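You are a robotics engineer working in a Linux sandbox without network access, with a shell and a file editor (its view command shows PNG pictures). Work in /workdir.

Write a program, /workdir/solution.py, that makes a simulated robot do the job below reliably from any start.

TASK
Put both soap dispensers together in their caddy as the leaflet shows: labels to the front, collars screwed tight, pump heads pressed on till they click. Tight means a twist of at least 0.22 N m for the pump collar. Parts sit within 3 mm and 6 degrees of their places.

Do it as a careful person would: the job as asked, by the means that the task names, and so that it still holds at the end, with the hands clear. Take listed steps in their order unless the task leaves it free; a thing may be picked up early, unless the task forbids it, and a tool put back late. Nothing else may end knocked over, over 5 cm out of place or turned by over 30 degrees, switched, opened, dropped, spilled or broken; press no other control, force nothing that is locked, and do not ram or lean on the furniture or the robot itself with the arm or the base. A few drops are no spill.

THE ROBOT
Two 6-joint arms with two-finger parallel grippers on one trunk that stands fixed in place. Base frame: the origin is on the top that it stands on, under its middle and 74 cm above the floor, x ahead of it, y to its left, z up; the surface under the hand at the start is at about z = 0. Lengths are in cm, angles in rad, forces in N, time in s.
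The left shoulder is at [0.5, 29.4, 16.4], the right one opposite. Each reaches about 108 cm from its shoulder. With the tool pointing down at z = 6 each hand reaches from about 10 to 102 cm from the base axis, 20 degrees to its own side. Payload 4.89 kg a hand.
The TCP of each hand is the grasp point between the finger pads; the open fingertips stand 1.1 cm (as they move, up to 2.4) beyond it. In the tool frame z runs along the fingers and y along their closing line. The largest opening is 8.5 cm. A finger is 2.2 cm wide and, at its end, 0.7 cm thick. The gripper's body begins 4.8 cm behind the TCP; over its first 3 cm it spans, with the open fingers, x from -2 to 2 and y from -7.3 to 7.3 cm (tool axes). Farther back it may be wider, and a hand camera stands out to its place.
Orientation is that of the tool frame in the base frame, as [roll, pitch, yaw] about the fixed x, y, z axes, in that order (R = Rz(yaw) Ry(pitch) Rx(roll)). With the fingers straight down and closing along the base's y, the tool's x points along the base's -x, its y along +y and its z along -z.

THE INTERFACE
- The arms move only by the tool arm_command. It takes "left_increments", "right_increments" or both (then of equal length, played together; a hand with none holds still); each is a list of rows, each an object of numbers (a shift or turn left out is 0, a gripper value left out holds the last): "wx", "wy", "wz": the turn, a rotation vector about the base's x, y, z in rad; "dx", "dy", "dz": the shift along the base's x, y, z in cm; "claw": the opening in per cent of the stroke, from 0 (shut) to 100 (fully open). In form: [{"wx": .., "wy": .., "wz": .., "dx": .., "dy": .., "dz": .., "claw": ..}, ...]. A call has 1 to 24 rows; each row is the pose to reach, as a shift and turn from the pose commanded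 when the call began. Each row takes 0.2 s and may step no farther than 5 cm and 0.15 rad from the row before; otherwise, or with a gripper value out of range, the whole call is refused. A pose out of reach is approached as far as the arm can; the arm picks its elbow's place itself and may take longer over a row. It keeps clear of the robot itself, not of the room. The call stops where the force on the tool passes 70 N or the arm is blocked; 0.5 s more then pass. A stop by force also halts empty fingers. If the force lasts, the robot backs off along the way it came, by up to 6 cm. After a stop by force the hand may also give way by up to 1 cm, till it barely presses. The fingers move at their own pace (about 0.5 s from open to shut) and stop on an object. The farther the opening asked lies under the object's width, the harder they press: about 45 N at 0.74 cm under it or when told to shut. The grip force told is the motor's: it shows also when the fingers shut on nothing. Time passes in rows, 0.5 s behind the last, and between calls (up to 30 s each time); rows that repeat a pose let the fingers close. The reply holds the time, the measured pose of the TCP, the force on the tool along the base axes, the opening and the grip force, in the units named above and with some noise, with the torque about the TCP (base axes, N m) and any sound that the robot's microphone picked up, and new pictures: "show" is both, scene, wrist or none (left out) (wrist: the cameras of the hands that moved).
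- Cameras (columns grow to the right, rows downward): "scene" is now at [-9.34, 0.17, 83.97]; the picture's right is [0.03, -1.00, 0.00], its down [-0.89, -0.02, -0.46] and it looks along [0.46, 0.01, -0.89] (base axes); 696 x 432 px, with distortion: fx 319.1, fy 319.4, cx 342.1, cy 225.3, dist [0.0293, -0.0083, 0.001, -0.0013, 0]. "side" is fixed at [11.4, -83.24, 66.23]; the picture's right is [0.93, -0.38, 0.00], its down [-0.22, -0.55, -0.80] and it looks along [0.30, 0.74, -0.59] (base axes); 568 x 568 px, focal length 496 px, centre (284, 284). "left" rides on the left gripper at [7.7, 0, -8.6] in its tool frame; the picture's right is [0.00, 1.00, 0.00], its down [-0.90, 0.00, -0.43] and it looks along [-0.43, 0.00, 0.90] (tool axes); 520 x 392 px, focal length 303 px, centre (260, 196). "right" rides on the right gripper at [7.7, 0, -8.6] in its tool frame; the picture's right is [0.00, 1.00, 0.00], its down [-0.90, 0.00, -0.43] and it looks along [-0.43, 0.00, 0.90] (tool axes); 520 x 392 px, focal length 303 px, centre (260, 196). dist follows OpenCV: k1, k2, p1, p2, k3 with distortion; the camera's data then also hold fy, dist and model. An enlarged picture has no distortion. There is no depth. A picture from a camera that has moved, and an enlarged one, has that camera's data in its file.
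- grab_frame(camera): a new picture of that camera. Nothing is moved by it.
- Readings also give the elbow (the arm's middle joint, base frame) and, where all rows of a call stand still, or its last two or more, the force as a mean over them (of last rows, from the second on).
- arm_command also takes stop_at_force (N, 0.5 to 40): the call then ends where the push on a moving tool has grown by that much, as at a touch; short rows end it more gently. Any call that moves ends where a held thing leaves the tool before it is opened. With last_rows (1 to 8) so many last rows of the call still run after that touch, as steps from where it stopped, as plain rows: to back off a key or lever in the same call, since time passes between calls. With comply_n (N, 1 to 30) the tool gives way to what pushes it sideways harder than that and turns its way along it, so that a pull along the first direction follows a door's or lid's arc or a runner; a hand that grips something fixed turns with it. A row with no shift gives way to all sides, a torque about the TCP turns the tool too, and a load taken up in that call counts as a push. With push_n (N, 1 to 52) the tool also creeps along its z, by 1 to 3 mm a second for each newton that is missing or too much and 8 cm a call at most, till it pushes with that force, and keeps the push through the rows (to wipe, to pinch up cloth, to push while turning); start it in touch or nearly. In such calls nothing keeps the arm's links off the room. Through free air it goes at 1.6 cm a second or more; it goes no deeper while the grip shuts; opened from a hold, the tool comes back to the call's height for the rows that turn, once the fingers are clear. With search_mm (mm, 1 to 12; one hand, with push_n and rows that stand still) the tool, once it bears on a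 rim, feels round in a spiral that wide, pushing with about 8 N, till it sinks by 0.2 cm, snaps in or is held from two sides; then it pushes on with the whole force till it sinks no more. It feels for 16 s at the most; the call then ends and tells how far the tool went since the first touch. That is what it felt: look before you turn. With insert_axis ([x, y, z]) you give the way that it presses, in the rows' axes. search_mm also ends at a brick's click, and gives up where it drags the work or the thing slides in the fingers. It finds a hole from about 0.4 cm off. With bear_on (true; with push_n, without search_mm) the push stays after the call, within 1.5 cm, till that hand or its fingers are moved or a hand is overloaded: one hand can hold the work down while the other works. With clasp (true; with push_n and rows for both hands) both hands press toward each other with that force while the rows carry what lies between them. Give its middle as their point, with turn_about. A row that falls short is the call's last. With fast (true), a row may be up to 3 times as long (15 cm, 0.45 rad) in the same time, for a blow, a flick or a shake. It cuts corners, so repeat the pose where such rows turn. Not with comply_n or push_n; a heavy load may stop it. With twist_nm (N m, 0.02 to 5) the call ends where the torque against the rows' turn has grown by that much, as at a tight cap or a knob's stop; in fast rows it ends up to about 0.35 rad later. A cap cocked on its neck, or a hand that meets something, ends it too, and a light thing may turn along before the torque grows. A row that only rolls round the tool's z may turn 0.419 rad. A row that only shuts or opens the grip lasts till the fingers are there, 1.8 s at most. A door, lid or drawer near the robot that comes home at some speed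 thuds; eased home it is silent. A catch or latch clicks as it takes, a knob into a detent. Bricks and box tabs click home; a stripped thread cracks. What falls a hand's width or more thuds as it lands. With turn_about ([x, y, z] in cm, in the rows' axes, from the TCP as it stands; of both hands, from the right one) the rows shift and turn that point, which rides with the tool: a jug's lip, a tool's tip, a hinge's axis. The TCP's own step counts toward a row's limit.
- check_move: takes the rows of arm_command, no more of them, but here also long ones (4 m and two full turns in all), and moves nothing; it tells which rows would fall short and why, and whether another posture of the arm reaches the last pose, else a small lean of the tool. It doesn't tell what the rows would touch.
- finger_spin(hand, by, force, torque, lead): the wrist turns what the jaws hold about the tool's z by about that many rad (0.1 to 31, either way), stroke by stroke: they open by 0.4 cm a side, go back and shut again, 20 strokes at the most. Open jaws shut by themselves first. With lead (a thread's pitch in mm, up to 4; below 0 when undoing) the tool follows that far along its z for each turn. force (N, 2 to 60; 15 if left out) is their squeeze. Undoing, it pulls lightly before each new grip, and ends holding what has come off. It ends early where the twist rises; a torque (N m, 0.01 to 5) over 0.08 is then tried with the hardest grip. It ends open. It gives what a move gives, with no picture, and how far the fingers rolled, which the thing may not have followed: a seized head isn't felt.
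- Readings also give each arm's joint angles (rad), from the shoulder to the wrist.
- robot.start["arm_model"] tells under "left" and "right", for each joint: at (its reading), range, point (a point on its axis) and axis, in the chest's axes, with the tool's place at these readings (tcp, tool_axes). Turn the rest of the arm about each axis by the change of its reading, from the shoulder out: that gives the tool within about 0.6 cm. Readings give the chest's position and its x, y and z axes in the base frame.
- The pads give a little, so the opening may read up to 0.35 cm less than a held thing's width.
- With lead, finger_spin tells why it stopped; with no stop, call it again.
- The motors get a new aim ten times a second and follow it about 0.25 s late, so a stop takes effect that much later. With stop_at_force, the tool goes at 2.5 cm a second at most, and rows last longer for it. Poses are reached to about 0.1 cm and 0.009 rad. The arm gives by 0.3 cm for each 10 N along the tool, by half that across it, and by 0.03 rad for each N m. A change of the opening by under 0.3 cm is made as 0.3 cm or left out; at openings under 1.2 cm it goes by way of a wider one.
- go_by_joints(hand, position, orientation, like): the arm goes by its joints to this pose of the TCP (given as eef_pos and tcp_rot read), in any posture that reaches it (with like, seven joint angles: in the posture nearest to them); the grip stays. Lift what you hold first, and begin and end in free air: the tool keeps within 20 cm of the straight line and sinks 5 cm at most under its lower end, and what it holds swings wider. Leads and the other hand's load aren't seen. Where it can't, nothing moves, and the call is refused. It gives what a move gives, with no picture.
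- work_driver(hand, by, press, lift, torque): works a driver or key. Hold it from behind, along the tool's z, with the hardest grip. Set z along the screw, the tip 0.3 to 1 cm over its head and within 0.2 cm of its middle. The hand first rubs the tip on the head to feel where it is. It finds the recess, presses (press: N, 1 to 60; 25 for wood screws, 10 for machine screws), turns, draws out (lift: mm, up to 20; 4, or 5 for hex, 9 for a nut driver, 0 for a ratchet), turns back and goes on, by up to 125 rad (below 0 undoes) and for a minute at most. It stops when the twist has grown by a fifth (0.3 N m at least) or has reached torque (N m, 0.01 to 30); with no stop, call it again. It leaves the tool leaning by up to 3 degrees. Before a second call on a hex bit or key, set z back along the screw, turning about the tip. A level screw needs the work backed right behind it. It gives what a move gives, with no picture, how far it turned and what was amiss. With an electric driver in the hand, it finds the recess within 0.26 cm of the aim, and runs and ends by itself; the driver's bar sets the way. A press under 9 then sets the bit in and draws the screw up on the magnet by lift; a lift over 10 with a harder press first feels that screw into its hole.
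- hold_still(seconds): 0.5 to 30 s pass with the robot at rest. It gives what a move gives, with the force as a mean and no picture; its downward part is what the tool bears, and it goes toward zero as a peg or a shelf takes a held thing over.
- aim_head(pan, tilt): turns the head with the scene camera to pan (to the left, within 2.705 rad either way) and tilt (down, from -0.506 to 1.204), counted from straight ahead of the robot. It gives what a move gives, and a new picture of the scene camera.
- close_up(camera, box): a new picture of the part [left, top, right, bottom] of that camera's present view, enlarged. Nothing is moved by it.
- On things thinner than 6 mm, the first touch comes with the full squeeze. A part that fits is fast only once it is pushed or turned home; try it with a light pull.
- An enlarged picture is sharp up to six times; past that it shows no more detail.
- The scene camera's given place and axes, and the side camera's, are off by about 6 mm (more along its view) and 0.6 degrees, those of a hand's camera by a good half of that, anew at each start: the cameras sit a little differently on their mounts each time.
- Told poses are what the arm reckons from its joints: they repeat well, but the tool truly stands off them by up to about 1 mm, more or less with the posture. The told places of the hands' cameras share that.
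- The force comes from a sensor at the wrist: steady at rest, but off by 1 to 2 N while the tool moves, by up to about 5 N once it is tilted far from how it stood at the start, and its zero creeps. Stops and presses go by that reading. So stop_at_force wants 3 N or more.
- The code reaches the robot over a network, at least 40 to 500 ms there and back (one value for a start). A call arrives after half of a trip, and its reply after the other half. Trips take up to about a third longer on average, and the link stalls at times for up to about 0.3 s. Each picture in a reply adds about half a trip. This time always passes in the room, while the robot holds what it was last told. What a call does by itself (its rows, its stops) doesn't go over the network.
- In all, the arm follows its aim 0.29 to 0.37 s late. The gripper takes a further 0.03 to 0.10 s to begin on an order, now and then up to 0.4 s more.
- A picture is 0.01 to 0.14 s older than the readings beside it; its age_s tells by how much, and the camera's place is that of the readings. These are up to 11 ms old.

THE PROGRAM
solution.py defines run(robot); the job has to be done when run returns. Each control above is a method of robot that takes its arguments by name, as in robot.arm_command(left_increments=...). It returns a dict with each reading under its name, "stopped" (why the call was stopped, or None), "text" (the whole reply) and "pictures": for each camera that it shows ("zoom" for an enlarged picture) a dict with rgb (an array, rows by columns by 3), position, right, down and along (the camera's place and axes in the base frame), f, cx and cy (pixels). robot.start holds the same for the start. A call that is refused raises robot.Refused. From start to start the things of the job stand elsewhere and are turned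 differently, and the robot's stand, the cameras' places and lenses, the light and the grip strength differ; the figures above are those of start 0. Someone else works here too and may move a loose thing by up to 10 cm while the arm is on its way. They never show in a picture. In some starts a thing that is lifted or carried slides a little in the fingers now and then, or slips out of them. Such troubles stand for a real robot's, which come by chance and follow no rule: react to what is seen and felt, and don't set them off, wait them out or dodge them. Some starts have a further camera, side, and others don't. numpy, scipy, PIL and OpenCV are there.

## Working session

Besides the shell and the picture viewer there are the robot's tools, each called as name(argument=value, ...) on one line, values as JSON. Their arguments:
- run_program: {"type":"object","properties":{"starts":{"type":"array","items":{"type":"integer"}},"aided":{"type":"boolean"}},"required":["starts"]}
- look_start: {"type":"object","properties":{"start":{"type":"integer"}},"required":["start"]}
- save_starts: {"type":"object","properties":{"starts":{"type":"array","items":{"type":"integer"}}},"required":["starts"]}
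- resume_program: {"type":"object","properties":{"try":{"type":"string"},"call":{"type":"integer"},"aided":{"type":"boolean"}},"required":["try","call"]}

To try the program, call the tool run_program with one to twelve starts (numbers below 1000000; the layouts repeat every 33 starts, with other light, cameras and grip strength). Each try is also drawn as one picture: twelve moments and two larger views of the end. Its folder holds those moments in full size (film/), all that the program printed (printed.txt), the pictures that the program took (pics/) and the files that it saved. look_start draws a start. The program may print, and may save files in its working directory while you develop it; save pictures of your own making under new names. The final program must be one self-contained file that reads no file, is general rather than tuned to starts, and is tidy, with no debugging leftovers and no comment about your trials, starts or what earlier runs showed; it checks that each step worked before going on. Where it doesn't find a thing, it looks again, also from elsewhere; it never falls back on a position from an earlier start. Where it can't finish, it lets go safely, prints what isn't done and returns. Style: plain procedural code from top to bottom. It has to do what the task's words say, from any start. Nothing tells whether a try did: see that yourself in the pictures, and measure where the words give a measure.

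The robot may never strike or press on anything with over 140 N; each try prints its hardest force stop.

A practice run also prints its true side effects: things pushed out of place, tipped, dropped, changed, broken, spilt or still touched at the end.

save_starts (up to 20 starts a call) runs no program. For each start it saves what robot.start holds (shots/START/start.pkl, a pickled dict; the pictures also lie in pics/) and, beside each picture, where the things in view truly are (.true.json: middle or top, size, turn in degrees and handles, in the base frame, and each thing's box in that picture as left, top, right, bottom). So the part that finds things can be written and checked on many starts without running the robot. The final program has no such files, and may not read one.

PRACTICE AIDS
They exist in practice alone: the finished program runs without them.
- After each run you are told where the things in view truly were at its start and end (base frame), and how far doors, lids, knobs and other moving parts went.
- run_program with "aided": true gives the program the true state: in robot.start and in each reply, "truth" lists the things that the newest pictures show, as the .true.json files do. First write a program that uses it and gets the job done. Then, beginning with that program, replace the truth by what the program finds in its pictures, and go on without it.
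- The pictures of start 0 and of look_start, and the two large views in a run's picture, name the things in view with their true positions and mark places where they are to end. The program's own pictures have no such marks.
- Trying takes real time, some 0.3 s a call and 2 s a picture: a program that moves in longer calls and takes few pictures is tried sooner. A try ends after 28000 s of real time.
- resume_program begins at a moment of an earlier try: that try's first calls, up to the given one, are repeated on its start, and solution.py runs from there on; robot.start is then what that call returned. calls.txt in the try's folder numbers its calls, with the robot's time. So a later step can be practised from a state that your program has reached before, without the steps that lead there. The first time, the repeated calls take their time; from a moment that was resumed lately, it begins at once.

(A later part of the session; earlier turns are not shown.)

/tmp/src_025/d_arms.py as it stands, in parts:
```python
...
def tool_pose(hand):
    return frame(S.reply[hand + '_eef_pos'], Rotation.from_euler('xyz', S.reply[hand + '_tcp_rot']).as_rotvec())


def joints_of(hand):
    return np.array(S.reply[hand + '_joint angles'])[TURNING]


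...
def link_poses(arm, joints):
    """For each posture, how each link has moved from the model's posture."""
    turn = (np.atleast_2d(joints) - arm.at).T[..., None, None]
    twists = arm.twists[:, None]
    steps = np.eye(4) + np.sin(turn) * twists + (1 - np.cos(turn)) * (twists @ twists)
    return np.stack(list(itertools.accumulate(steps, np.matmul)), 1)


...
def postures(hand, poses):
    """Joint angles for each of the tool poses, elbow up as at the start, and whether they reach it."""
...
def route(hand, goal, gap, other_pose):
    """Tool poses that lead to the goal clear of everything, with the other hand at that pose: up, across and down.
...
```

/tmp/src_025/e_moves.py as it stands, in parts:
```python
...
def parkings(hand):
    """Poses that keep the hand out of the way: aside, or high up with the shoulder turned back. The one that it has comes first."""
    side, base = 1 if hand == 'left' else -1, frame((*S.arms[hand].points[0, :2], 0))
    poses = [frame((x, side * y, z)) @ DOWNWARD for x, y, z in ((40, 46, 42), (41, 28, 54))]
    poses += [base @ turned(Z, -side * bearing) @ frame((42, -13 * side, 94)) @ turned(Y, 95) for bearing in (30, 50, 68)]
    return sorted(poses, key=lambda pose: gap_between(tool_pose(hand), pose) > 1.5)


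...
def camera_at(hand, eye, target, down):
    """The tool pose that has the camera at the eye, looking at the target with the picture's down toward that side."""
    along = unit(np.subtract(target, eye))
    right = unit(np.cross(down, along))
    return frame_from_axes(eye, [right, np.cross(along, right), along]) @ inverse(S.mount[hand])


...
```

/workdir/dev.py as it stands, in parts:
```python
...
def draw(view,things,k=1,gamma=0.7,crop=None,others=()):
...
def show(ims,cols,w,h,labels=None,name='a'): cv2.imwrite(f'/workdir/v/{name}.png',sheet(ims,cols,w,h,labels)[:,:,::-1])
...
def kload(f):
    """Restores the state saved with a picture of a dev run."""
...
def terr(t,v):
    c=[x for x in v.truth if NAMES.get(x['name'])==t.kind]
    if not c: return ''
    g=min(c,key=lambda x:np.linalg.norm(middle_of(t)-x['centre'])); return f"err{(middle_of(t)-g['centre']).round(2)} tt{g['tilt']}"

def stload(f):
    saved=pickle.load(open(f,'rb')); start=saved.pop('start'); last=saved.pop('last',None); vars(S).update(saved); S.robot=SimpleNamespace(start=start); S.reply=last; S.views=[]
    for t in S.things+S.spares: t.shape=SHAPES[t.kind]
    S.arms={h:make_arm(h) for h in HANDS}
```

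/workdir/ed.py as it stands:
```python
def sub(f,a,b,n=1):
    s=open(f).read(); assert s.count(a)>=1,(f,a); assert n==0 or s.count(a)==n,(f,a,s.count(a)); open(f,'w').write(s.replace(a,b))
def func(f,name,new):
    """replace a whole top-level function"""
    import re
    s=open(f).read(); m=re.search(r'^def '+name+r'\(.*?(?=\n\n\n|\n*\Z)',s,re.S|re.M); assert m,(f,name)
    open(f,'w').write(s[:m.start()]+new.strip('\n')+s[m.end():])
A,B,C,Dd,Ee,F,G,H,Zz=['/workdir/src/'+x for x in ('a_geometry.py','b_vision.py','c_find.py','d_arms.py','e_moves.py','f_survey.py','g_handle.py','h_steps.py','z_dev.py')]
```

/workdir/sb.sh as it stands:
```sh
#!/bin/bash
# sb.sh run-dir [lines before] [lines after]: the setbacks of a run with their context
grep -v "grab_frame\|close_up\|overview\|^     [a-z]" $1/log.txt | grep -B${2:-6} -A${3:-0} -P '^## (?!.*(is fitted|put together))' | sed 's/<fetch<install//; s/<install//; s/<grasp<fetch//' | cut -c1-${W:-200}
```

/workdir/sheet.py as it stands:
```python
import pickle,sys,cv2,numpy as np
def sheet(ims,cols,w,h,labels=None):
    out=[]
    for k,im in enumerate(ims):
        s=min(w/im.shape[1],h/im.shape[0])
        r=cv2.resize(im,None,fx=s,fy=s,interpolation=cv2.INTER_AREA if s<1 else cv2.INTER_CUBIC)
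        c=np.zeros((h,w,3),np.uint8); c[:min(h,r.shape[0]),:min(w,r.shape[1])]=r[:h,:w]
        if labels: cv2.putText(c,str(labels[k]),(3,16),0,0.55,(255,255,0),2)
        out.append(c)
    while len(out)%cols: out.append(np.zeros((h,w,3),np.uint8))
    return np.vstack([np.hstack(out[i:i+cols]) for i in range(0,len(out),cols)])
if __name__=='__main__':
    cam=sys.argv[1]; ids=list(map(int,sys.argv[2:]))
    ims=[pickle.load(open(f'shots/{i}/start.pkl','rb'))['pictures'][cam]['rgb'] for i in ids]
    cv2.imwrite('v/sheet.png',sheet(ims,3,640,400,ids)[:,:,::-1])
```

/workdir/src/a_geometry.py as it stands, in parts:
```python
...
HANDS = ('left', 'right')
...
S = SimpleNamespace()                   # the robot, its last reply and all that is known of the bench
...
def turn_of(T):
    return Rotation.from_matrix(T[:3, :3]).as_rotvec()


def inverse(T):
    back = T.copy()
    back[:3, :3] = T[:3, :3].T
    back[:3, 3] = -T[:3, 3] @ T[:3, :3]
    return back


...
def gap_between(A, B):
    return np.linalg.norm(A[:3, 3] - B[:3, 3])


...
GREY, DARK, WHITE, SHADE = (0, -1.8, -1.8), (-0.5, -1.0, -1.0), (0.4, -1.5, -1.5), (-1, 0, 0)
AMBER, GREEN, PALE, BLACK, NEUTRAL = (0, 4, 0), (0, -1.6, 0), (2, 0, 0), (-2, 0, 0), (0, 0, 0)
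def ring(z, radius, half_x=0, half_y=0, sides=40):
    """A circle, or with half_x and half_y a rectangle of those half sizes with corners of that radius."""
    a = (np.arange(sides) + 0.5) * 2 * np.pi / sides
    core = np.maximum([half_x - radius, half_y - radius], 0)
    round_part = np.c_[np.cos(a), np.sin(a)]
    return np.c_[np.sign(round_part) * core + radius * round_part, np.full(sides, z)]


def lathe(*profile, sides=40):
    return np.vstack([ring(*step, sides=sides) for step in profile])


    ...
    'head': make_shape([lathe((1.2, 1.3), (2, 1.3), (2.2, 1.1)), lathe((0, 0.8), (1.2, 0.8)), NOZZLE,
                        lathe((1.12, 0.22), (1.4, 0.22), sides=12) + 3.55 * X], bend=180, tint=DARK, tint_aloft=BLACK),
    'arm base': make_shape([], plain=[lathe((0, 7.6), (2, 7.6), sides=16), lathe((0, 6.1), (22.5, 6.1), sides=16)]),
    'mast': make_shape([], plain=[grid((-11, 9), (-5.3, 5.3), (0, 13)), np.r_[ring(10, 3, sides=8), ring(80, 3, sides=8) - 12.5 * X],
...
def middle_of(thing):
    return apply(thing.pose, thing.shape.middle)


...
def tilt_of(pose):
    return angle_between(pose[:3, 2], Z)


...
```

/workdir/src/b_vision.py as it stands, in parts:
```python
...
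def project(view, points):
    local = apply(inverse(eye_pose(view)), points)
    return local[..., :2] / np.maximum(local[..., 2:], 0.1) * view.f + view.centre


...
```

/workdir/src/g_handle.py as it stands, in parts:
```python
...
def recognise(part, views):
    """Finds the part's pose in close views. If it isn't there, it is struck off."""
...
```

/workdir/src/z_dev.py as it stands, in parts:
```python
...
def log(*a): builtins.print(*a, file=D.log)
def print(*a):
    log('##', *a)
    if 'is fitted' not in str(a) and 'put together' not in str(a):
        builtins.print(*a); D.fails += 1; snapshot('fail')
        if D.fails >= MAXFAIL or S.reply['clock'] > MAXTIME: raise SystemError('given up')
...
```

View /workdir/v/a.png

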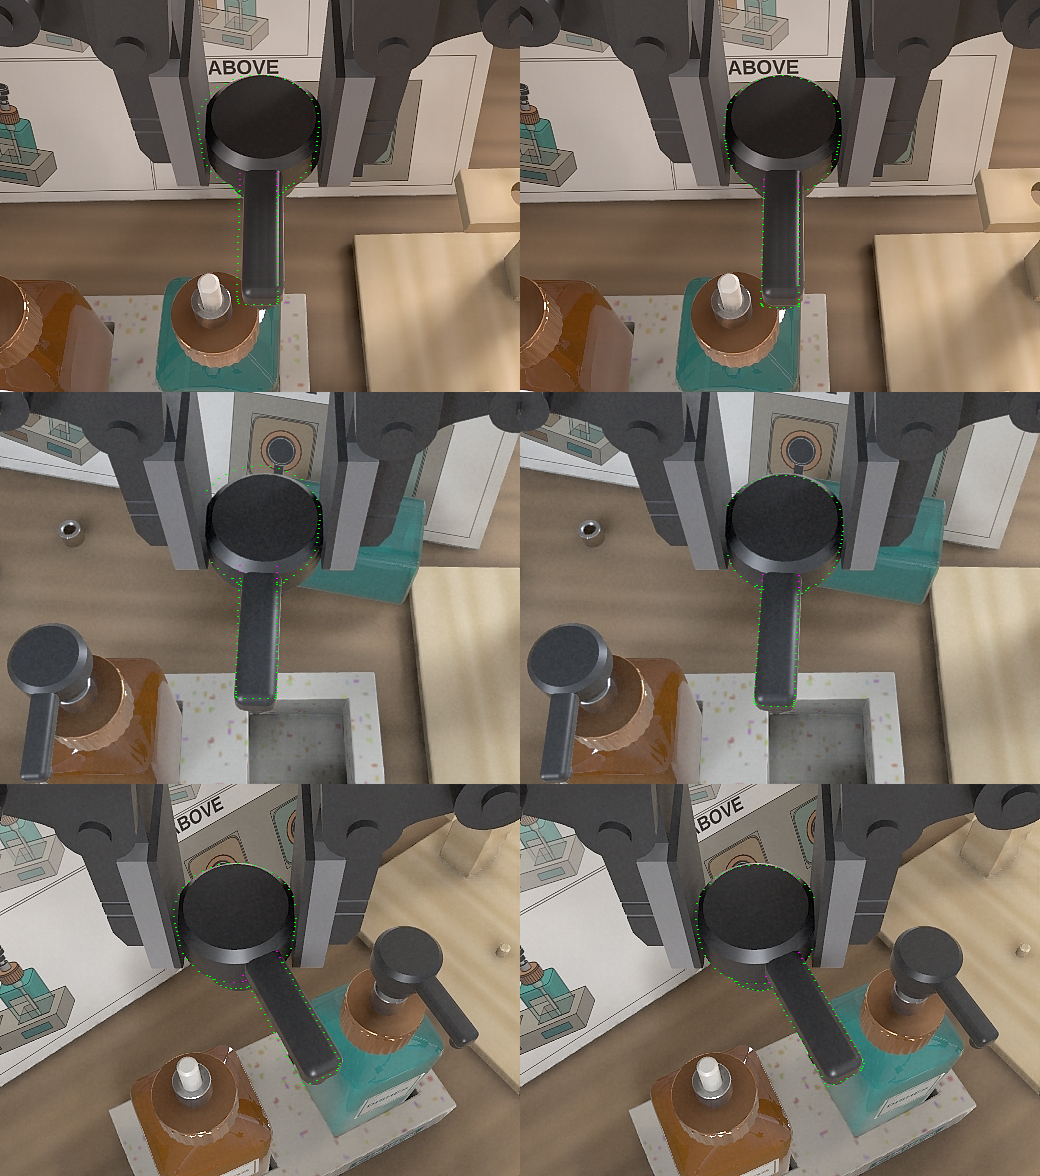

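```bash
cd /workdir && export OPENBLAS_NUM_THREADS=1 && cat /tmp/g1.txt | tail -7; H0="[lathe((1.2, 1.3), (2, 1.3), (2.2, 1.1)), lathe((0, 0.8), (1.2, 0.8)), NOZZLE, lathe((1.12, 0.22), (1.4, 0.22), sides=12) + 3.55 * X]"
python t_grip.py head "SHAPES['head']=make_shape($H0,[(ring(2.2,1.1),Z)],bend=180,tint=DARK,tint_aloft=BLACK)" > /tmp/h1.txt &
python t_grip.py head "SHAPES['head']=make_shape($H0,bend=40,tint=DARK,tint_aloft=BLACK)" > /tmp/h2.txt; wait; cat /tmp/h1.txt /tmp/h2.txt; cat t_head.py
```

```text
plain xy [0.09 0.14 0.34] z [0.04 0.12 0.31] score [0.23 0.35 0.43] bad 0 1 of 70
slide xy [0.02 0.09 0.32] z [0.04 0.28 1.05] score [0.2  0.31 0.43] bad 0 6 of 70
tilt+5 xy [0.05 0.25 0.76] z [0.02 0.16 1.26] score [0.27 0.34 0.41] bad 4 6 of 70
tilt-5 xy [0.04 0.23 0.67] z [0.02 0.13 0.62] score [0.23 0.33 0.43] bad 4 4 of 70
tilt12 xy [0.04 0.27 0.95] z [0.02 0.13 1.84] score [0.27 0.33 0.42] bad 6 4 of 70
x xy [0.04 0.22 0.56] z [0.04 0.26 1.27] score [0.22 0.35 0.43] bad 3 5 of 70
== seal
plain xy [0.1  0.18 0.29] z [0.03 0.06 0.2 ] score [0.39 0.44 0.52] bad 0 0 of 58
slide xy [0.02 0.06 0.15] z [0.02 0.07 0.25] score [0.37 0.43 0.52] bad 0 0 of 58
tilt+5 xy [0.06 0.17 0.61] z [0.03 0.09 0.38] score [0.37 0.41 0.52] bad 1 1 of 58
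tilt-5 xy [0.05 0.24 0.61] z [0.02 0.11 0.38] score [0.35 0.41 0.52] bad 2 1 of 58
tilt12 xy [0.06 0.11 0.6 ] z [0.03 0.05 0.4 ] score [0.29 0.41 0.51] bad 2 2 of 58
x xy [0.04 0.22 0.46] z [0.04 0.23 0.44] score [0.33 0.4  0.52] bad 3 2 of 58
[0.29 0.2  0.45] runs/024_start11/k/0388.pkl
[0.22 0.04 0.57] runs/026_start234/k/0414.pkl
[0.19 0.05 0.55] runs/025_start226/k/0498.pkl
[0.24 0.   0.49] runs/026_start246/k/0360.pkl
plain xy [0.09 0.18 0.28] z [0.03 0.06 0.18] score [0.31 0.4  0.48] bad 0 0 of 58
slide xy [0.02 0.06 0.1 ] z [0.03 0.08 0.13] score [0.31 0.37 0.47] bad 0 0 of 58
tilt+5 xy [0.06 0.23 0.28] z [0.03 0.12 0.25] score [0.27 0.38 0.46] bad 0 0 of 58
tilt-5 xy [0.06 0.25 0.4 ] z [0.03 0.12 0.29] score [0.27 0.35 0.46] bad 1 0 of 58
tilt12 xy [0.06 0.22 0.69] z [0.03 0.12 0.49] score [0.22 0.34 0.46] bad 5 4 of 58
x xy [0.05 0.26 0.34] z [0.05 0.35 0.45] score [0.19 0.34 0.47] bad 0 8 of 58
[0.28 0.18 0.41] runs/024_start11/k/0388.pkl
[0.21 0.04 0.48] runs/026_start234/k/0414.pkl
[0.19 0.05 0.54] runs/025_start226/k/0498.pkl
[0.23 0.01 0.48] runs/026_start246/k/0360.pkl
import sys; sys.path.insert(0,'/workdir')
from dev import *
import re
def data(kind,dirs,cap=99):
    out=[]
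    for d in dirs:
        L=open(d+'/log.txt').read().split('\n'); n=0
        for i,l in enumerate(L):
            if 'close_up' in l: n=int(l.split()[0])
            m=re.match(r'\s+recognise '+kind+r' (\S+) at\[(.*?)\] tilt(\S+) .*err\[(.*?)\] truetilt(\d+)',l)
            if m and float(m.group(1))>0.28 and abs(float(m.group(3))-int(m.group(5)))<3:
                nxt=[f for f in sorted(glob.glob(d+'/k/*.pkl')) if int(f[-8:-4])>n][:1]
                if not nxt: continue
                at=np.array(m.group(2).split(),float)
                c=[P for k,P,*_ in pickle.load(open(nxt[0],'rb'))['things'] if k==kind and np.linalg.norm(P[:3,3]-at)<.02]
                if c: out.append((f'{d}/k/{n:04d}.pkl',c[0]))
    return out[:cap]
def prepare(items,kind):
    V=[]
    for f,P in items:
        v=kload(f); others=[t for t in S.things if not(t.kind==kind and gap_between(t.pose,P)<4)]
        V.append((v,P,dict(S.correction),dict(S.mount),sights(P[:3,3],4,[v],others)))
    return V
def total(sh,V,kind,refit_=False):
    sc=[]
    for i,(v,P,c,m,si) in enumerate(V):
        S.correction,S.mount=c,m; t=make_thing(kind,P.copy()); t.shape=sh
        if refit_: fit(t,si,(.3,.3,.01,.03,.03,.05),.05); V[i]=(v,t.pose,c,m,si)
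        sc.append(score_of(t,si))
    return np.array(sc)
if __name__=='__main__':
    items=data('head',sorted(glob.glob('runs/027_*')))
    print(len(items),[round(tilt_of(P)) for f,P in items])
    items=[x for x in items if tilt_of(x[1])>5][:26]+[x for x in items if tilt_of(x[1])<5][:8]
    V=prepare(items,'head')
    def model(p,bend=25):
        noz=np.array([(x,y,p['nz']+z) for x in (1,p['nl']) for y,z,_ in ring(0,p['nr'],p['nw'],p['nh'],sides=12)])
        return make_shape([lathe((p['c0'],p['cr']),(p['c1'],p['cr']),(2.2,p['tr'])),lathe((0,p['kr']),(p['c0'],p['kr'])),noz,lathe((p['s0'],p['sr']),(1.4,p['sr']),sides=12)+p['sx']*X],tint=DARK,tint_aloft=BLACK,bend=bend)
    p=dict(nz=1.65,nl=3.95,nr=.15,nw=.39,nh=.29,c0=1.2,cr=1.3,c1=2.0,tr=1.1,kr=.75,s0=1.1,sr=.22,sx=3.55)
    print('old',total(SHAPES['head'],V,'head').mean().round(3))
    for bend in(25,180): print(bend,total(model(p,bend),V,'head').mean().round(3))
    for rnd in range(3):
        best=total(model(p,180),V,'head',True).mean()
        for k in p:
            for sgn in(1,-1):
                ok=False
                while True:
                    q=dict(p); q[k]+=sgn*(.03 if rnd==0 else .015); s=total(model(q,180),V,'head').mean()
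                    if s>best+.0005: p,best,ok=q,s,True
                    else: break
                if ok: break
        print(round(best,3),{k:round(x,3) for k,x in p.items()},flush=True)
    for bend in(25,50,180): print(bend,np.percentile(total(model(p,bend),V,'head',True),[0,10,50]).round(2))
```

```bash
cd /workdir && export OPENBLAS_NUM_THREADS=1 && python - <<'E'
import sys; sys.path.insert(0,'/workdir')
from ed import *
sub(A,"""lathe((1.12, 0.22), (1.4, 0.22), sides=12) + 3.55 * X], bend=180, tint=DARK, tint_aloft=BLACK),""",
"""lathe((1.12, 0.22), (1.4, 0.22), sides=12) + 3.55 * X],
                       [(ring(2.2, 1.1), Z)], bend=180, tint=DARK, tint_aloft=BLACK),""")
E
tail -7 /tmp/g1.txt; cat t_sv.py; for n in 267 276 279 282 283 285; do echo == $n; grep "TRUTH pump head\|TRUTH pump insert\|TRUTH neck" runs/027_start$n/log.txt; done
```

```text
tilt-5 xy [0.14 0.24 0.27] z [0.12 0.25 0.36] score [0.09 0.22 0.33] bad 0 1 of 64
tilt12 xy [0.04 0.07 0.58] z [0.03 0.05 0.25] score [0.05 0.25 0.34] bad 1 0 of 64
x xy [0.09 0.35 0.45] z [0.1  0.51 0.73] score [0.12 0.2  0.35] bad 7 13 of 64
[0.34 0.03 0.24] runs/025_start215/k/0144.pkl
[0.26 0.05 0.24] runs/025_start215/k/0164.pkl
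[0.11 0.15 0.13] runs/025_start226/k/0252.pkl
[0.19 0.03 0.54] runs/026_start234/k/0210.pkl
import sys; sys.path.insert(0,'/workdir')
from sv import *
for name,views,truth,allt in surveys(*sys.argv[1:]):
    out=[]; t0=time.process_time()
    for kind,total in STOCK.items():
        count = total - len(of_kind(kind))
        found = [thing for thing in find_parts(kind, views, count) if thing.score > 0.13] if count else []
        S.things += found[:count]; o=''
        tr=[t for t in truth if NAMES[t['name']]==kind]; bad=0; n=0
        for i,f in enumerate(found[:count+1]):
            e=[np.linalg.norm(middle_of(f)-t['centre']) for t in tr]
            if e and min(e)<1.2:
                t=tr[np.argmin(e)]; n+=i<count; dt=abs(tilt_of(f.pose)-(t['tilt'] or 0)); dt=min(dt,abs(180-dt)) if kind=='sleeve' else dt
                o+=f"{f.score*100:2.0f}"+(f"(e{min(e):.1f} dt{dt:.0f})" if min(e)>0.35 or dt>8 else '')+' '
            else: o+=f"F{f.score*100:2.0f} "
        if count: out.append(f"{kind[:2]}{'' if n==count else '!!'} {o}")
    print(f'{name:15s}','| '.join(out),f'{time.process_time()-t0:.0f}s',flush=True)
== 267
TRUTH neck seal [23.3 22.6  0.4] 0
TRUTH pump insert [42.8 -7.3  1.7] 81
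TRUTH neck seal [29.3 16.3  0.4] 0
TRUTH pump insert [ 42.2 -14.6   8.1] 0
TRUTH pump head [41.4 -1.5  2.1] 180
TRUTH pump head [30.  -9.7  2.1] 180
== 276
TRUTH neck seal [10.8 25.2  0.4] 0
TRUTH pump insert [ 43.5 -10.5   8.1] 0
TRUTH neck seal [38.8 25.7  1.4] 0
TRUTH pump insert [ 36.3 -16.3   1.9] 84
TRUTH pump head [34.4 -8.1  1.9] 18
TRUTH pump head [ 32.9 -20.7   1.9] 69
== 279
TRUTH neck seal [26.2  9.9  0.4] 0
TRUTH pump insert [ 27.7 -37.5   0.9] 84
TRUTH neck seal [48.7 31.2  0.4] 0
TRUTH pump insert [ 43.3 -24.3   8.1] 0
TRUTH pump head [ 32.8 -19.    1.9] 69
TRUTH pump head [ 32.2 -24.9   1.9] 18
== 282
TRUTH neck seal [18.7 21.8  0.4] 180
TRUTH pump insert [ 43.5 -20.5   8.1] 0
TRUTH neck seal [60.4 26.1  0.4] 0
TRUTH pump insert [ 37.4 -32.2   1.9] 84
TRUTH pump head [ 32.4 -19.8   1.9] 26
TRUTH pump head [ 34.7 -27.3   1.9] 69
== 283
TRUTH neck seal [45.   6.3  0.4] 0
TRUTH pump insert [ 42.8 -20.7   8.1] 0
TRUTH neck seal [25.5 22.8  1.4] 0
TRUTH pump insert [ 43.7 -31.9   1.7] 81
TRUTH pump head [ 32.4 -19.6   1.9] 18
TRUTH pump head [ 28.7 -37.3   1.2] 67
== 285
TRUTH neck seal [25.2  9.8  0.4] 0
TRUTH pump insert [ 43.7 -10.5  10.8] 25
TRUTH neck seal [29.9 36.9  1.4] 0
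TRUTH pump insert [ 43.5 -19.5   8.1] 0
TRUTH pump head [40.7  0.4  0.9] 69
TRUTH pump head [ 31.4 -18.    2. ] 90
```

```bash
cd /workdir && export OPENBLAS_NUM_THREADS=1 && tail -11 /tmp/g1.txt | head -7; cat sv.py; cat > t_top.py <<'E'
"""offline: recognise on the view groups of the drop runs"""
import sys; sys.path.insert(0,'/workdir')
from dev import *
import dev,re
kind=sys.argv[1]; pat=sys.argv[2]
if len(sys.argv)>3: exec(sys.argv[3],vars(dev))
def groups(d):
    fs=sorted(glob.glob(d+'/k/*.pkl')); L=open(d+'/log.txt').read().split('\n'); cur=[]; 
    for l in L:
        m=re.match(r'(\d+) [LR] close_up look<(inspect|grasp)',l)
        if m: cur.append(f'{d}/k/{int(m.group(1)):04d}.pkl'); why=m.group(2)
        if l.strip().startswith('recognise'):
            if l.split()[1]==kind and len(cur)==2 and why=='inspect': yield list(cur),l
        if l.startswith(('##','=====')) or 'take_hold' in l: cur=[]
if __name__=='__main__':
  ims=[];lab=[]
  for d in sorted(glob.glob(pat)):
    for fs,l in groups(d):
        V=[kload(f) for f in fs]; v=V[-1]
        c=[t for t in S.things if t.kind==kind]
        part=min(c,key=lambda t:np.linalg.norm(project(v,middle_of(t))-v.centre*0-v.size/2)); s0=f'{tilt_of(part.pose):.0f}/{part.score:.2f}'
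        t0=time.process_time()
        try: dev.recognise(part,V)
        except Setback: pass
        print(fs[-1][5:],'from',s0,f'-> {part.score:.2f} tilt{tilt_of(part.pose):.0f}',terr(part,v),'| was',l.split()[2],re.search(r'tilt\S+',l).group(),f'{time.process_time()-t0:.0f}s',flush=True)
        ims.append(draw(v,[part])); lab.append(fs[-1][14:])
  show(ims[:30],6,260,196,lab[:30])
E
python t_top.py head 'runs/027_*'
```

```text
== seal
plain xy [0.09 0.15 0.34] z [0.02 0.06 0.15] score [0.13 0.25 0.36] bad 0 0 of 64
slide xy [0.02 0.07 0.29] z [0.02 0.11 0.37] score [0.13 0.25 0.35] bad 0 1 of 64
tilt+5 xy [0.05 0.16 0.41] z [0.04 0.15 0.49] score [0.1  0.24 0.36] bad 1 2 of 64
tilt-5 xy [0.14 0.24 0.27] z [0.12 0.25 0.36] score [0.09 0.22 0.33] bad 0 1 of 64
tilt12 xy [0.04 0.07 0.58] z [0.03 0.05 0.25] score [0.05 0.25 0.34] bad 1 0 of 64
x xy [0.09 0.35 0.45] z [0.1  0.51 0.73] score [0.12 0.2  0.35] bad 7 13 of 64
"""survey test data: every survey of the aided runs"""
import sys; sys.path.insert(0,'/workdir')
from dev import *
import re
def surveys(pat='runs/02[3-9]_*',first_only=False):
    for d in sorted(glob.glob(pat)):
        if not os.path.exists(d+'/k'): continue
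        L=open(d+'/log.txt').read().split('\n'); groups=[]; cur=[]
        for l in L:
            m=re.match(r'(\d+) [LR] grab_frame look<overview',l)
            if m: cur.append(int(m.group(1)))
            elif l.startswith('    cpu') and cur: groups.append(cur); cur=[]
        ks=sorted(int(os.path.basename(f)[:4]) for f in glob.glob(d+'/k/*.pkl'))
        for gi,g in enumerate(groups[:1] if first_only else groups):
            later=[k for k in ks if k>g[-1] and 'calibrate' not in pickle.load(open(f'{d}/k/{k:04d}.pkl','rb'))['why']]
            if not later: continue
            views=[kload(f'{d}/k/{k:04d}.pkl') for k in g]
            p=pickle.load(open(f'{d}/k/{later[0]:04d}.pkl','rb')); kload(f'{d}/k/{later[0]:04d}.pkl')
            fitted=[t for t,x in zip(S.things,p['things']) if x[3]]
            S.stacks={'amber bottle':dict(enumerate(fitted)),'green bottle':{}}
            allthings=list(S.things); S.things=[t for t in S.things if t.kind not in STOCK or is_fitted(t)]
            truth=[]
            for v in views:
                for t in v.truth:
                    if NAMES.get(t['name']) in STOCK and not any(t['name']==o['name'] and np.linalg.norm(np.subtract(t['centre'],o['centre']))<0.3 for o in truth):
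                        if not any(f.kind==NAMES[t['name']] and np.linalg.norm(middle_of(f)-t['centre'])<1 for f in fitted): truth.append(t)
            yield f'{d[5:]}#{gi}',views,truth,allthings
027_start267/k/0152.pkl from 180/0.41 -> 0.45 tilt180 err[ 0.1   0.01 -0.  ] tt180 | was 0.38 tilt180.0 1s
027_start267/k/0175.pkl from 180/0.36 -> 0.44 tilt180 err[ 0.09 -0.11  0.  ] tt180 | was 0.40 tilt180.0 1s
027_start267/k/0198.pkl from 90/0.35 -> 0.00 tilt91 err[1.97 2.98 2.02] tt90 | was 0.05 tilt0.0 1s
027_start267/k/0227.pkl from 87/0.33 -> 0.37 tilt91 err[ 0.17 -0.01 -0.  ] tt90 | was 0.34 tilt90.6 1s
027_start267/k/0252.pkl from 2/0.40 -> 0.32 tilt18 err[ 0.09 -0.05 -0.01] tt18 | was 0.30 tilt17.6 1s
027_start267/k/0279.pkl from 90/0.32 -> 0.35 tilt89 err[0.13 0.03 0.04] tt90 | was 0.34 tilt89.8 2s
027_start276/k/0151.pkl from 180/0.21 -> 0.28 tilt71 err[ 0.1  -0.18 -0.01] tt69 | was 0.20 tilt69.5 2s
027_start276/k/0158.pkl from 92/0.14 -> 0.06 tilt75 err[ 34.57 -39.03  -0.72] tt69 | was 0.01 tilt90.8 1s
027_start276/k/0189.pkl from 180/0.19 -> 0.29 tilt70 err[ 0.06 -0.13 -0.02] tt69 | was 0.12 tilt180.0 1s
027_start279/k/0166.pkl from 77/0.24 -> 0.34 tilt68 err[ 0.08 -0.16 -0.03] tt69 | was 0.35 tilt68.9 1s
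027_start279/k/0202.pkl from 69/0.31 -> 0.40 tilt69 err[0.02 0.01 0.01] tt69 | was 0.36 tilt68.9 1s
027_start282/k/0271.pkl from 27/0.35 -> 0.41 tilt25 err[-0.01 -0.05  0.05] tt26 | was 0.34 tilt25.6 1s
027_start282/k/0295.pkl from 180/0.22 -> 0.40 tilt69 err[-0.07  0.06 -0.03] tt69 | was 0.12 tilt180.0 1s
027_start282/k/0305.pkl from 180/0.14 -> 0.01 tilt180 err[41.8  30.85 -0.  ] tt0 | was 0.01 tilt180.0 1s
027_start282/k/0335.pkl from 96/0.22 -> 0.35 tilt68 err[-0.03  0.06 -0.04] tt69 | was 0.31 tilt69.1 1s
027_start283/k/0163.pkl from 180/0.17 -> 0.09 tilt180 err[-6.54 40.98  0.2 ] tt18 | was 0.07 tilt180.0 1s
027_start285/k/0147.pkl from 73/0.25 -> 0.35 tilt70 err[-0.15  0.04 -0.03] tt69 | was 0.35 tilt69.7 1s
027_start285/k/0172.pkl from 15/0.50 -> 0.37 tilt17 err[ 0.03 -0.01 -0.  ] tt18 | was 0.33 tilt18.3 2s
027_start285/k/0195.pkl from 91/0.19 -> 0.39 tilt90 err[ 0.08 -0.01  0.01] tt90 | was 0.24 tilt90.7 1s
027_start285/k/0208.pkl from 180/0.18 -> 0.07 tilt180 err[10.65 38.14  1.  ] tt0 | was 0.07 tilt180.0 2s
027_start285/k/0214.pkl from 180/0.18 -> 0.04 tilt180 err[ 6.95  9.93 -0.  ] tt0 | was 0.03 tilt171.1 2s
```

```bash
cd /workdir && export OPENBLAS_NUM_THREADS=1 && (python t_sv.py 'runs/027_start2[67]*' > /tmp/s1.txt 2>&1 &) ; python t_sv.py 'runs/027_start28*' > /tmp/s2.txt 2>&1; sleep 5; cat /tmp/s1.txt /tmp/s2.txt | cut -c1-230
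```

```text
027_start267#0  in 42 40 | he 41 39 | co 47 46 | se 60 54 F14 | sl 38 33  12s
027_start267#1  in!! 46 | he 43 35  19s
027_start267#2  in!! 41 | he 34 32  19s
027_start276#0  in 49 46 | he 38 38 F14 | co 44 40 | se 55 52 F20 | sl 42 34  13s
027_start276#1  in 36 32 | he 26 F17  30s
027_start276#2  in 45 31 | he 23 F14  38s
027_start279#0  in 44 37 | he 40 34 | co 55 46 | se 61 57 F14 | sl 39 26 F24  15s
027_start279#1  in 30 13(e0.4 dt1) | he 29 22(e0.2 dt18) | co 54 40 | se 59 59 | sl 24 F20  35s
027_start282#0  in 45 43 | he 41 40 | co 50 49 | se!! 51 F13 | sl!! 27  16s
027_start282#1  in 42 27 | he 34 30 | se!! F14 | sl!!  32s
027_start282#2  in 36 26 | he 34 30 | se!! F14 | sl!!  41s
027_start282#3  in 40 26 26 | he 34 30 | se!! | sl 37  46s
027_start282#4  in 42 30 | he 35 31 | se 48 | sl 36  36s
027_start282#5  in 40 28 | he 32 | sl 41  19s
027_start283#0  in 42 37 | he 40 36 F13 | co 49 49 | se 55 55 | sl 34 33  11s
027_start283#1  in!! 40 | he!!  24s
027_start283#2  in 39 21 | he 20(e0.4 dt67)  29s
027_start283#3  in!! F41 | he 21(e0.5 dt67)  21s
027_start285#0  in 36 30 | he 43 39 F17 | co 57 52 F16 | se 60 57 F14 | sl 38 32  13s
027_start285#1  in!! 24 | he 26 25  44s
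```

```bash
cd /workdir && W=220 ./sb.sh runs/027_start282 5 | grep -B5 "held up" | tail -24; echo; W=220 ./sb.sh runs/027_start285 6 | grep -B6 "no clear way" | head -24
```

```text
369 691s R travel<reach_one<inspect<grasp n11  p[ 33.13 -19.13  19.98] tilt37 yaw-4 gap8.51 g0 F[-1.7 -0.2  1. ]  
372 696s R travel<reach_one<inspect<grasp n17  p[ 45.17 -24.48  21.71] tilt43 yaw106 gap8.51 g0 F[-2.2 -0.8  1.1]  
    recognise insert 0.37 at[ 43.69 -29.81   1.31] tilt84.4 yaw165 err[-0.06 -0.03  0.06] truetilt84 dyaw-31
375 706s R park<travel<hover_over<grasp n20  p[33.13  1.89 81.84] tilt67 yaw69 gap8.51 g0 F[-1.4  1.5 -3.9]  
376 708s R park<travel<hover_over<grasp n5  p[23.   -1.54 93.98] tilt85 yaw50 gap8.51 g0 F[-2.3  1.9 -4.7]  
## the right arm was held up on its way
## the right arm was held up on its way
## the right arm was held up on its way

222 362s L glide<rise<lift<fetch n6  p[ 43.45 -19.42  27.33] tilt0 yaw-5 gap0.76 g32 F[ 0.8 -0.8  0.4]  
223 364s L glide<lift<fetch<one n2  p[ 43.44 -19.45  31.36] tilt0 yaw-5 gap0.76 g32 F[ 1.  -1.2 -0.6]  
224 365s L glide<rise<one<drop n2  p[ 43.44 -19.43  34.38] tilt0 yaw-5 gap0.76 g32 F[ 0.2 -0.7  0. ]  
    grip [-0.    0.04 13.  ] axis [ 0. -0. -1.] insert 0.31 at[ 43.4  -19.39  21.38] tilt0.0 yaw174 err[-0.1   0.01 -0.02] truetilt0 dyaw-7
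GOT insert 0.31 at[ 43.4  -19.39  21.38] tilt0.0 yaw174 err[-0.1   0.01 -0.02] truetilt0 dyaw-7
    grip [ 0.    0.05 13.  ] axis [ 0. -0. -1.] insert 0.36 at[ 43.39 -19.38  21.38] tilt0.1 yaw174 err[-0.1   0.02 -0.02] truetilt0 dyaw-7
## no clear way was found
    grip [ 0.01  0.05 13.  ] axis [ 0. -0. -1.] insert 0.36 at[ 43.38 -19.38  21.38] tilt0.1 yaw174 err[-0.1   0.02 -0.02] truetilt0 dyaw-7
## no clear way was found
    grip [ 0.01  0.05 13.  ] axis [ 0. -0. -1.] insert 0.37 at[ 43.38 -19.38  21.38] tilt0.1 yaw174 err[-0.1   0.02 -0.02] truetilt0 dyaw-7
## no clear way was found
```

```bash
cd /workdir && export OPENBLAS_NUM_THREADS=1 && ls runs/027_start282/fail runs/027_start285/fail; grep -n "^37[0-9] \|^38[0-9] " runs/027_start282/log.txt | cut -c1-250; cat > /tmp/x.py <<'E'
import sys; sys.path.insert(0,'/workdir')
from dev import *
stload(sorted(glob.glob('runs/027_start282/fail/*'))[-1])
for h in HANDS: print(h,tool_pose(h).round(2),joints_of(h)); 
for p in parkings('right'): print(p[:3,3],postures('right',p[None]))
print(S.arms['right'].limits, S.arms['right'].barred)
E
python /tmp/x.py
```

```text
runs/027_start282/fail:
0149.pkl
0177.pkl
0295.pkl
0305.pkl
0377.pkl
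0378.pkl
0379.pkl

runs/027_start285/fail:
0199.pkl
0208.pkl
0214.pkl
0226.pkl
0227.pkl
0228.pkl
451:370 R close_up look<inspect<grasp<fetch
452:372 696s R travel<reach_one<inspect<grasp n17  p[ 45.17 -24.48  21.71] tilt43 yaw106 gap8.51 g0 F[-2.2 -0.8  1.1]  
453:373 R close_up look<inspect<grasp<fetch
455:375 706s R park<travel<hover_over<grasp n20  p[33.13  1.89 81.84] tilt67 yaw69 gap8.51 g0 F[-1.4  1.5 -3.9]  
456:376 708s R park<travel<hover_over<grasp n5  p[23.   -1.54 93.98] tilt85 yaw50 gap8.51 g0 F[-2.3  1.9 -4.7]  
left [[-1.    0.   -0.01 40.04]
 [ 0.    1.    0.   46.  ]
 [ 0.01  0.   -1.   42.01]
 [ 0.    0.    0.    1.  ]] [-0.515 -0.387  1.686  1.293  1.576 -0.518]
right [[-0.05 -0.77  0.64 23.  ]
 [-0.06  0.64  0.76 -1.54]
 [-1.   -0.   -0.08 93.98]
 [ 0.    0.    0.    1.  ]] [ 0.85  -0.246  1.007  2.25   1.548 -0.002]
[23.049 -1.48  94.   ] (array([[ 0.85 , -0.243,  1.   ,  2.241,  1.548, -0.002]]), array([ True]))
[ 40. -46.  42.] (array([[-0.519, -0.393,  1.692,  1.299,  1.571, -0.519]]), array([ True]))
[ 41. -28.  54.] (array([[ 0.017, -0.199,  1.231,  1.032,  1.571,  0.017]]), array([ True]))
[35.883 -9.752 94.   ] (array([[ 0.501, -0.243,  1.   ,  2.241,  1.548, -0.002]]), array([ True]))
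[ 9.69   1.802 94.   ] (array([[ 1.164, -0.243,  1.   ,  2.241,  1.548, -0.002]]), array([ True]))
[[-2.867  2.867]
 [-1.558  1.855]
 [ 0.305  2.822]
 [-1.052  4.665]
 [ 0.4    2.742]
 [-2.954  2.954]] []
```

```bash
cd /workdir && export OPENBLAS_NUM_THREADS=1 && tail -22 runs/027_start282/log.txt | cut -c1-200 | head -20; cat > /tmp/x.py <<'E'
import sys; sys.path.insert(0,'/workdir')
from dev import *
stload(sorted(glob.glob('runs/027_start282/fail/*'))[-1])
start=tool_pose('right')
for goal in parkings('right')[1:]+[camera_at('right',(40,-25,25),(40,-30,0),X)]:
    P=route('right',goal,8.5,tool_pose('left'))
    if P is None: print(None); continue
    Q=[start]+P
    print(np.array([gap_between(a,b) for a,b in zip(Q,Q[1:])]).round(2)[:8],np.array([np.linalg.norm(turn_of(b@inverse(a))) for a,b in zip(Q,Q[1:])]).round(3)[:8])
E
python /tmp/x.py
```

```text
360 673s R glide<rise<one<drop n2  p[17.75 -0.43 11.28] tilt0 yaw55 gap2.62 g26 F[-0.3  0.4 -0.9]  
361 R close_up look<check_grip<one<drop
    grip [-0.25  0.    3.02] axis [ 0.25  0.01 -0.97] head 0.48 at[17.89 -0.22  8.26] tilt14.2 yaw-151 err[-0.11 -0.06  0.13] truetilt17 dyaw3
GOT head 0.48 at[17.89 -0.22  8.26] tilt14.2 yaw-151 err[-0.11 -0.06  0.13] truetilt17 dyaw3
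362 R close_up look<check_grip<set_down<one
    grip [-0.25  0.01  3.02] axis [ 0.25  0.01 -0.97] head 0.47 at[17.88 -0.21  8.26] tilt14.2 yaw-151 err[-0.11 -0.05  0.13] truetilt17 dyaw3
364 680s R travel<reach_one<set_down<one n20  p[24.39 -0.23  6.33] tilt14 yaw-30 gap2.62 g26 F[-0.4  0.8 -0.2]  
365 684s R feel<set_down<one<drop n15 {'stop_at_force': 4} p[24.48 -0.26  3.13] tilt14 yaw-30 gap2.62 g26 F[0.2 0.8 1. ] STOP stopped in row 15 (right hand): touch 
366 686s R set_gap<let_go<set_down<one n1  p[24.47 -0.26  3.12] tilt14 yaw-30 gap3.87 g0 F[-0.2  0.8  0. ]  
367 687s R glide<set_down<one<drop n3  p[25.71 -0.99  8.94] tilt14 yaw-30 gap3.87 g0 F[-0.3  1.  -1.3]  
===== RECOVER insert [85]
369 691s R travel<reach_one<inspect<grasp n11  p[ 33.13 -19.13  19.98] tilt37 yaw-4 gap8.51 g0 F[-1.7 -0.2  1. ]  
370 R close_up look<inspect<grasp<fetch
372 696s R travel<reach_one<inspect<grasp n17  p[ 45.17 -24.48  21.71] tilt43 yaw106 gap8.51 g0 F[-2.2 -0.8  1.1]  
373 R close_up look<inspect<grasp<fetch
    recognise insert 0.37 at[ 43.69 -29.81   1.31] tilt84.4 yaw165 err[-0.06 -0.03  0.06] truetilt84 dyaw-31
375 706s R park<travel<hover_over<grasp n20  p[33.13  1.89 81.84] tilt67 yaw69 gap8.51 g0 F[-1.4  1.5 -3.9]  
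376 708s R park<travel<hover_over<grasp n5  p[23.   -1.54 93.98] tilt85 yaw50 gap8.51 g0 F[-2.3  1.9 -4.7]  
## the right arm was held up on its way
## the right arm was held up on its way
[16.19  3.92  4.07  4.    3.88  3.95  3.99  4.01] [0.588 0.098 0.098 0.094 0.09  0.09  0.091 0.092]
[15.38  2.63  2.88  3.    3.23  3.3   3.48  3.35] [0.619 0.118 0.121 0.119 0.122 0.12  0.124 0.117]
[14.69  2.05  2.47  2.87  3.2   2.98  2.87  2.48] [0.56  0.116 0.115 0.114 0.117 0.113 0.12  0.116]
None
[15.46  2.95  3.14  3.47  3.8   3.93  4.03  3.9 ] [0.619 0.12  0.117 0.12  0.123 0.12  0.118 0.11 ]
```

```bash
cd /workdir && export OPENBLAS_NUM_THREADS=1 && cat > /tmp/x.py <<'E'
import sys; sys.path.insert(0,'/workdir')
from dev import *
stload(sorted(glob.glob('runs/027_start282/fail/*'))[-1])
start=tool_pose('right')
print(S.arms['right'].at, postures('right',start[None]), postures('right',parkings('right')[0][None]))
j=postures('right',start[None])[0]; print((link_poses(S.arms['right'],j)[:,5]@S.arms['right'].tool)[0],start)
E
python /tmp/x.py
```

```text
[-0.291  0.014  1.767  1.783  1.571 -0.294] (array([[-0.529, -0.355,  0.447, -0.154,  0.4  , -1.478]]), array([False])) (array([[ 0.85 , -0.243,  1.   ,  2.241,  1.548, -0.002]]), array([ True]))
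[[-0.466 -0.797  0.383 20.778]
 [-0.177  0.508  0.843 -9.3  ]
 [-0.867  0.325 -0.378 83.724]
 [ 0.     0.     0.     1.   ]] [[-0.052 -0.766  0.641 23.   ]
 [-0.063  0.643  0.763 -1.54 ]
 [-0.997 -0.    -0.082 93.98 ]
 [ 0.     0.     0.     1.   ]]
```

```bash
cd /workdir && export OPENBLAS_NUM_THREADS=1 && cat > /tmp/x.py <<'E'
import sys; sys.path.insert(0,'/workdir')
from dev import *
np.set_printoptions(precision=4)
for f in (sorted(glob.glob('runs/027_start282/fail/*'))[-1],sorted(glob.glob('runs/027_start285/fail/*'))[-1]):
  stload(f)
  for h in HANDS:
    a=S.arms[h]; print(h,a.at); print(np.c_[a.points,a.axes]); print(a.tool)
    print((link_poses(a,joints_of(h))[0,5]@a.tool-tool_pose(h))[:3,3])
E
python /tmp/x.py
```

```text
left [0.3217 0.1609 1.4148 1.5759 1.5697 0.3229]
[[ 6.01   41.99   16.41    0.      0.     -1.    ]
 [ 1.65   28.9    16.41    0.3161  0.9487  0.    ]
 [12.25   39.17   58.36    0.3161  0.9487  0.    ]
 [49.44   26.78   58.17   -0.3161 -0.9487  0.    ]
 [45.43   14.73   58.17    0.9487 -0.3161  0.0002]
 [54.91   11.56   48.17    0.0002  0.0011  1.    ]]
[[-1.     -0.0014 -0.0002 54.91  ]
 [-0.0014  1.     -0.0011 11.55  ]
 [ 0.0002 -0.0011 -1.     33.97  ]
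 [ 0.      0.      0.      1.    ]]
[-0.0078 -0.0052  0.0204]
right [-0.2915  0.0138  1.767   1.7829  1.5708 -0.2936]
[[  6.01   -42.01    16.41     0.       0.       1.    ]
 [  9.98   -28.79    16.41     0.2874   0.9578   0.    ]
 [  6.77   -41.51    58.91     0.2874   0.9578   0.    ]
 [ 43.49   -52.53    50.74    -0.2874  -0.9578   0.    ]
 [ 47.14   -40.36    50.74    -0.9578   0.2874  -0.002 ]
 [ 56.74   -43.24    40.76     0.0019  -0.0007  -1.    ]]
[[ -1.      -0.002    0.0019  56.77  ]
 [ -0.002    1.      -0.0007 -43.25  ]
 [ -0.0019  -0.0007  -1.      26.56  ]
 [  0.       0.       0.       1.    ]]
[-0.0068 -0.0007  0.0308]
left [-0.0106 -0.0314  1.7743  1.7424  1.5697 -0.0106]
[[ 5.99   42.01   16.41    0.      0.     -1.    ]
 [ 6.14   28.21   16.41   -0.0106  0.9999  0.    ]
 [ 4.66   41.3    58.89   -0.0106  0.9999  0.    ]
 [43.28   41.71   52.18    0.0106 -0.9999  0.    ]
 [43.42   29.01   52.18    0.9999  0.0106 -0.0004]
 [53.41   29.1    42.18    0.0004  0.0011  1.    ]]
[[-1.     -0.     -0.0004 53.41  ]
 [ 0.      1.     -0.0011 29.08  ]
 [ 0.0004 -0.0011 -1.     27.98  ]
 [ 0.      0.      0.      1.    ]]
[-0.0412 -0.0195  0.059 ]
right [0.1246 0.2749 1.3956 1.6706 1.5712 0.1243]
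[[  5.99   -41.99    16.41     0.       0.       1.    ]
 [  4.28   -28.3     16.41    -0.1242   0.9923   0.    ]
 [ 17.35   -39.86    57.32    -0.1242   0.9923   0.    ]
 [ 56.05   -35.02    53.42     0.1242  -0.9923   0.    ]
 [ 54.47   -22.41    53.42    -0.9923  -0.1242  -0.0002]
 [ 64.4    -21.17    43.42     0.0002  -0.0003  -1.    ]]
[[ -1.      -0.0004   0.0002  64.4   ]
 [ -0.0004   1.      -0.0003 -21.18  ]
 [ -0.0002  -0.0003  -1.      29.22  ]
 [  0.       0.       0.       1.    ]]
[ 0.0207 -0.0466 -0.0046]
```

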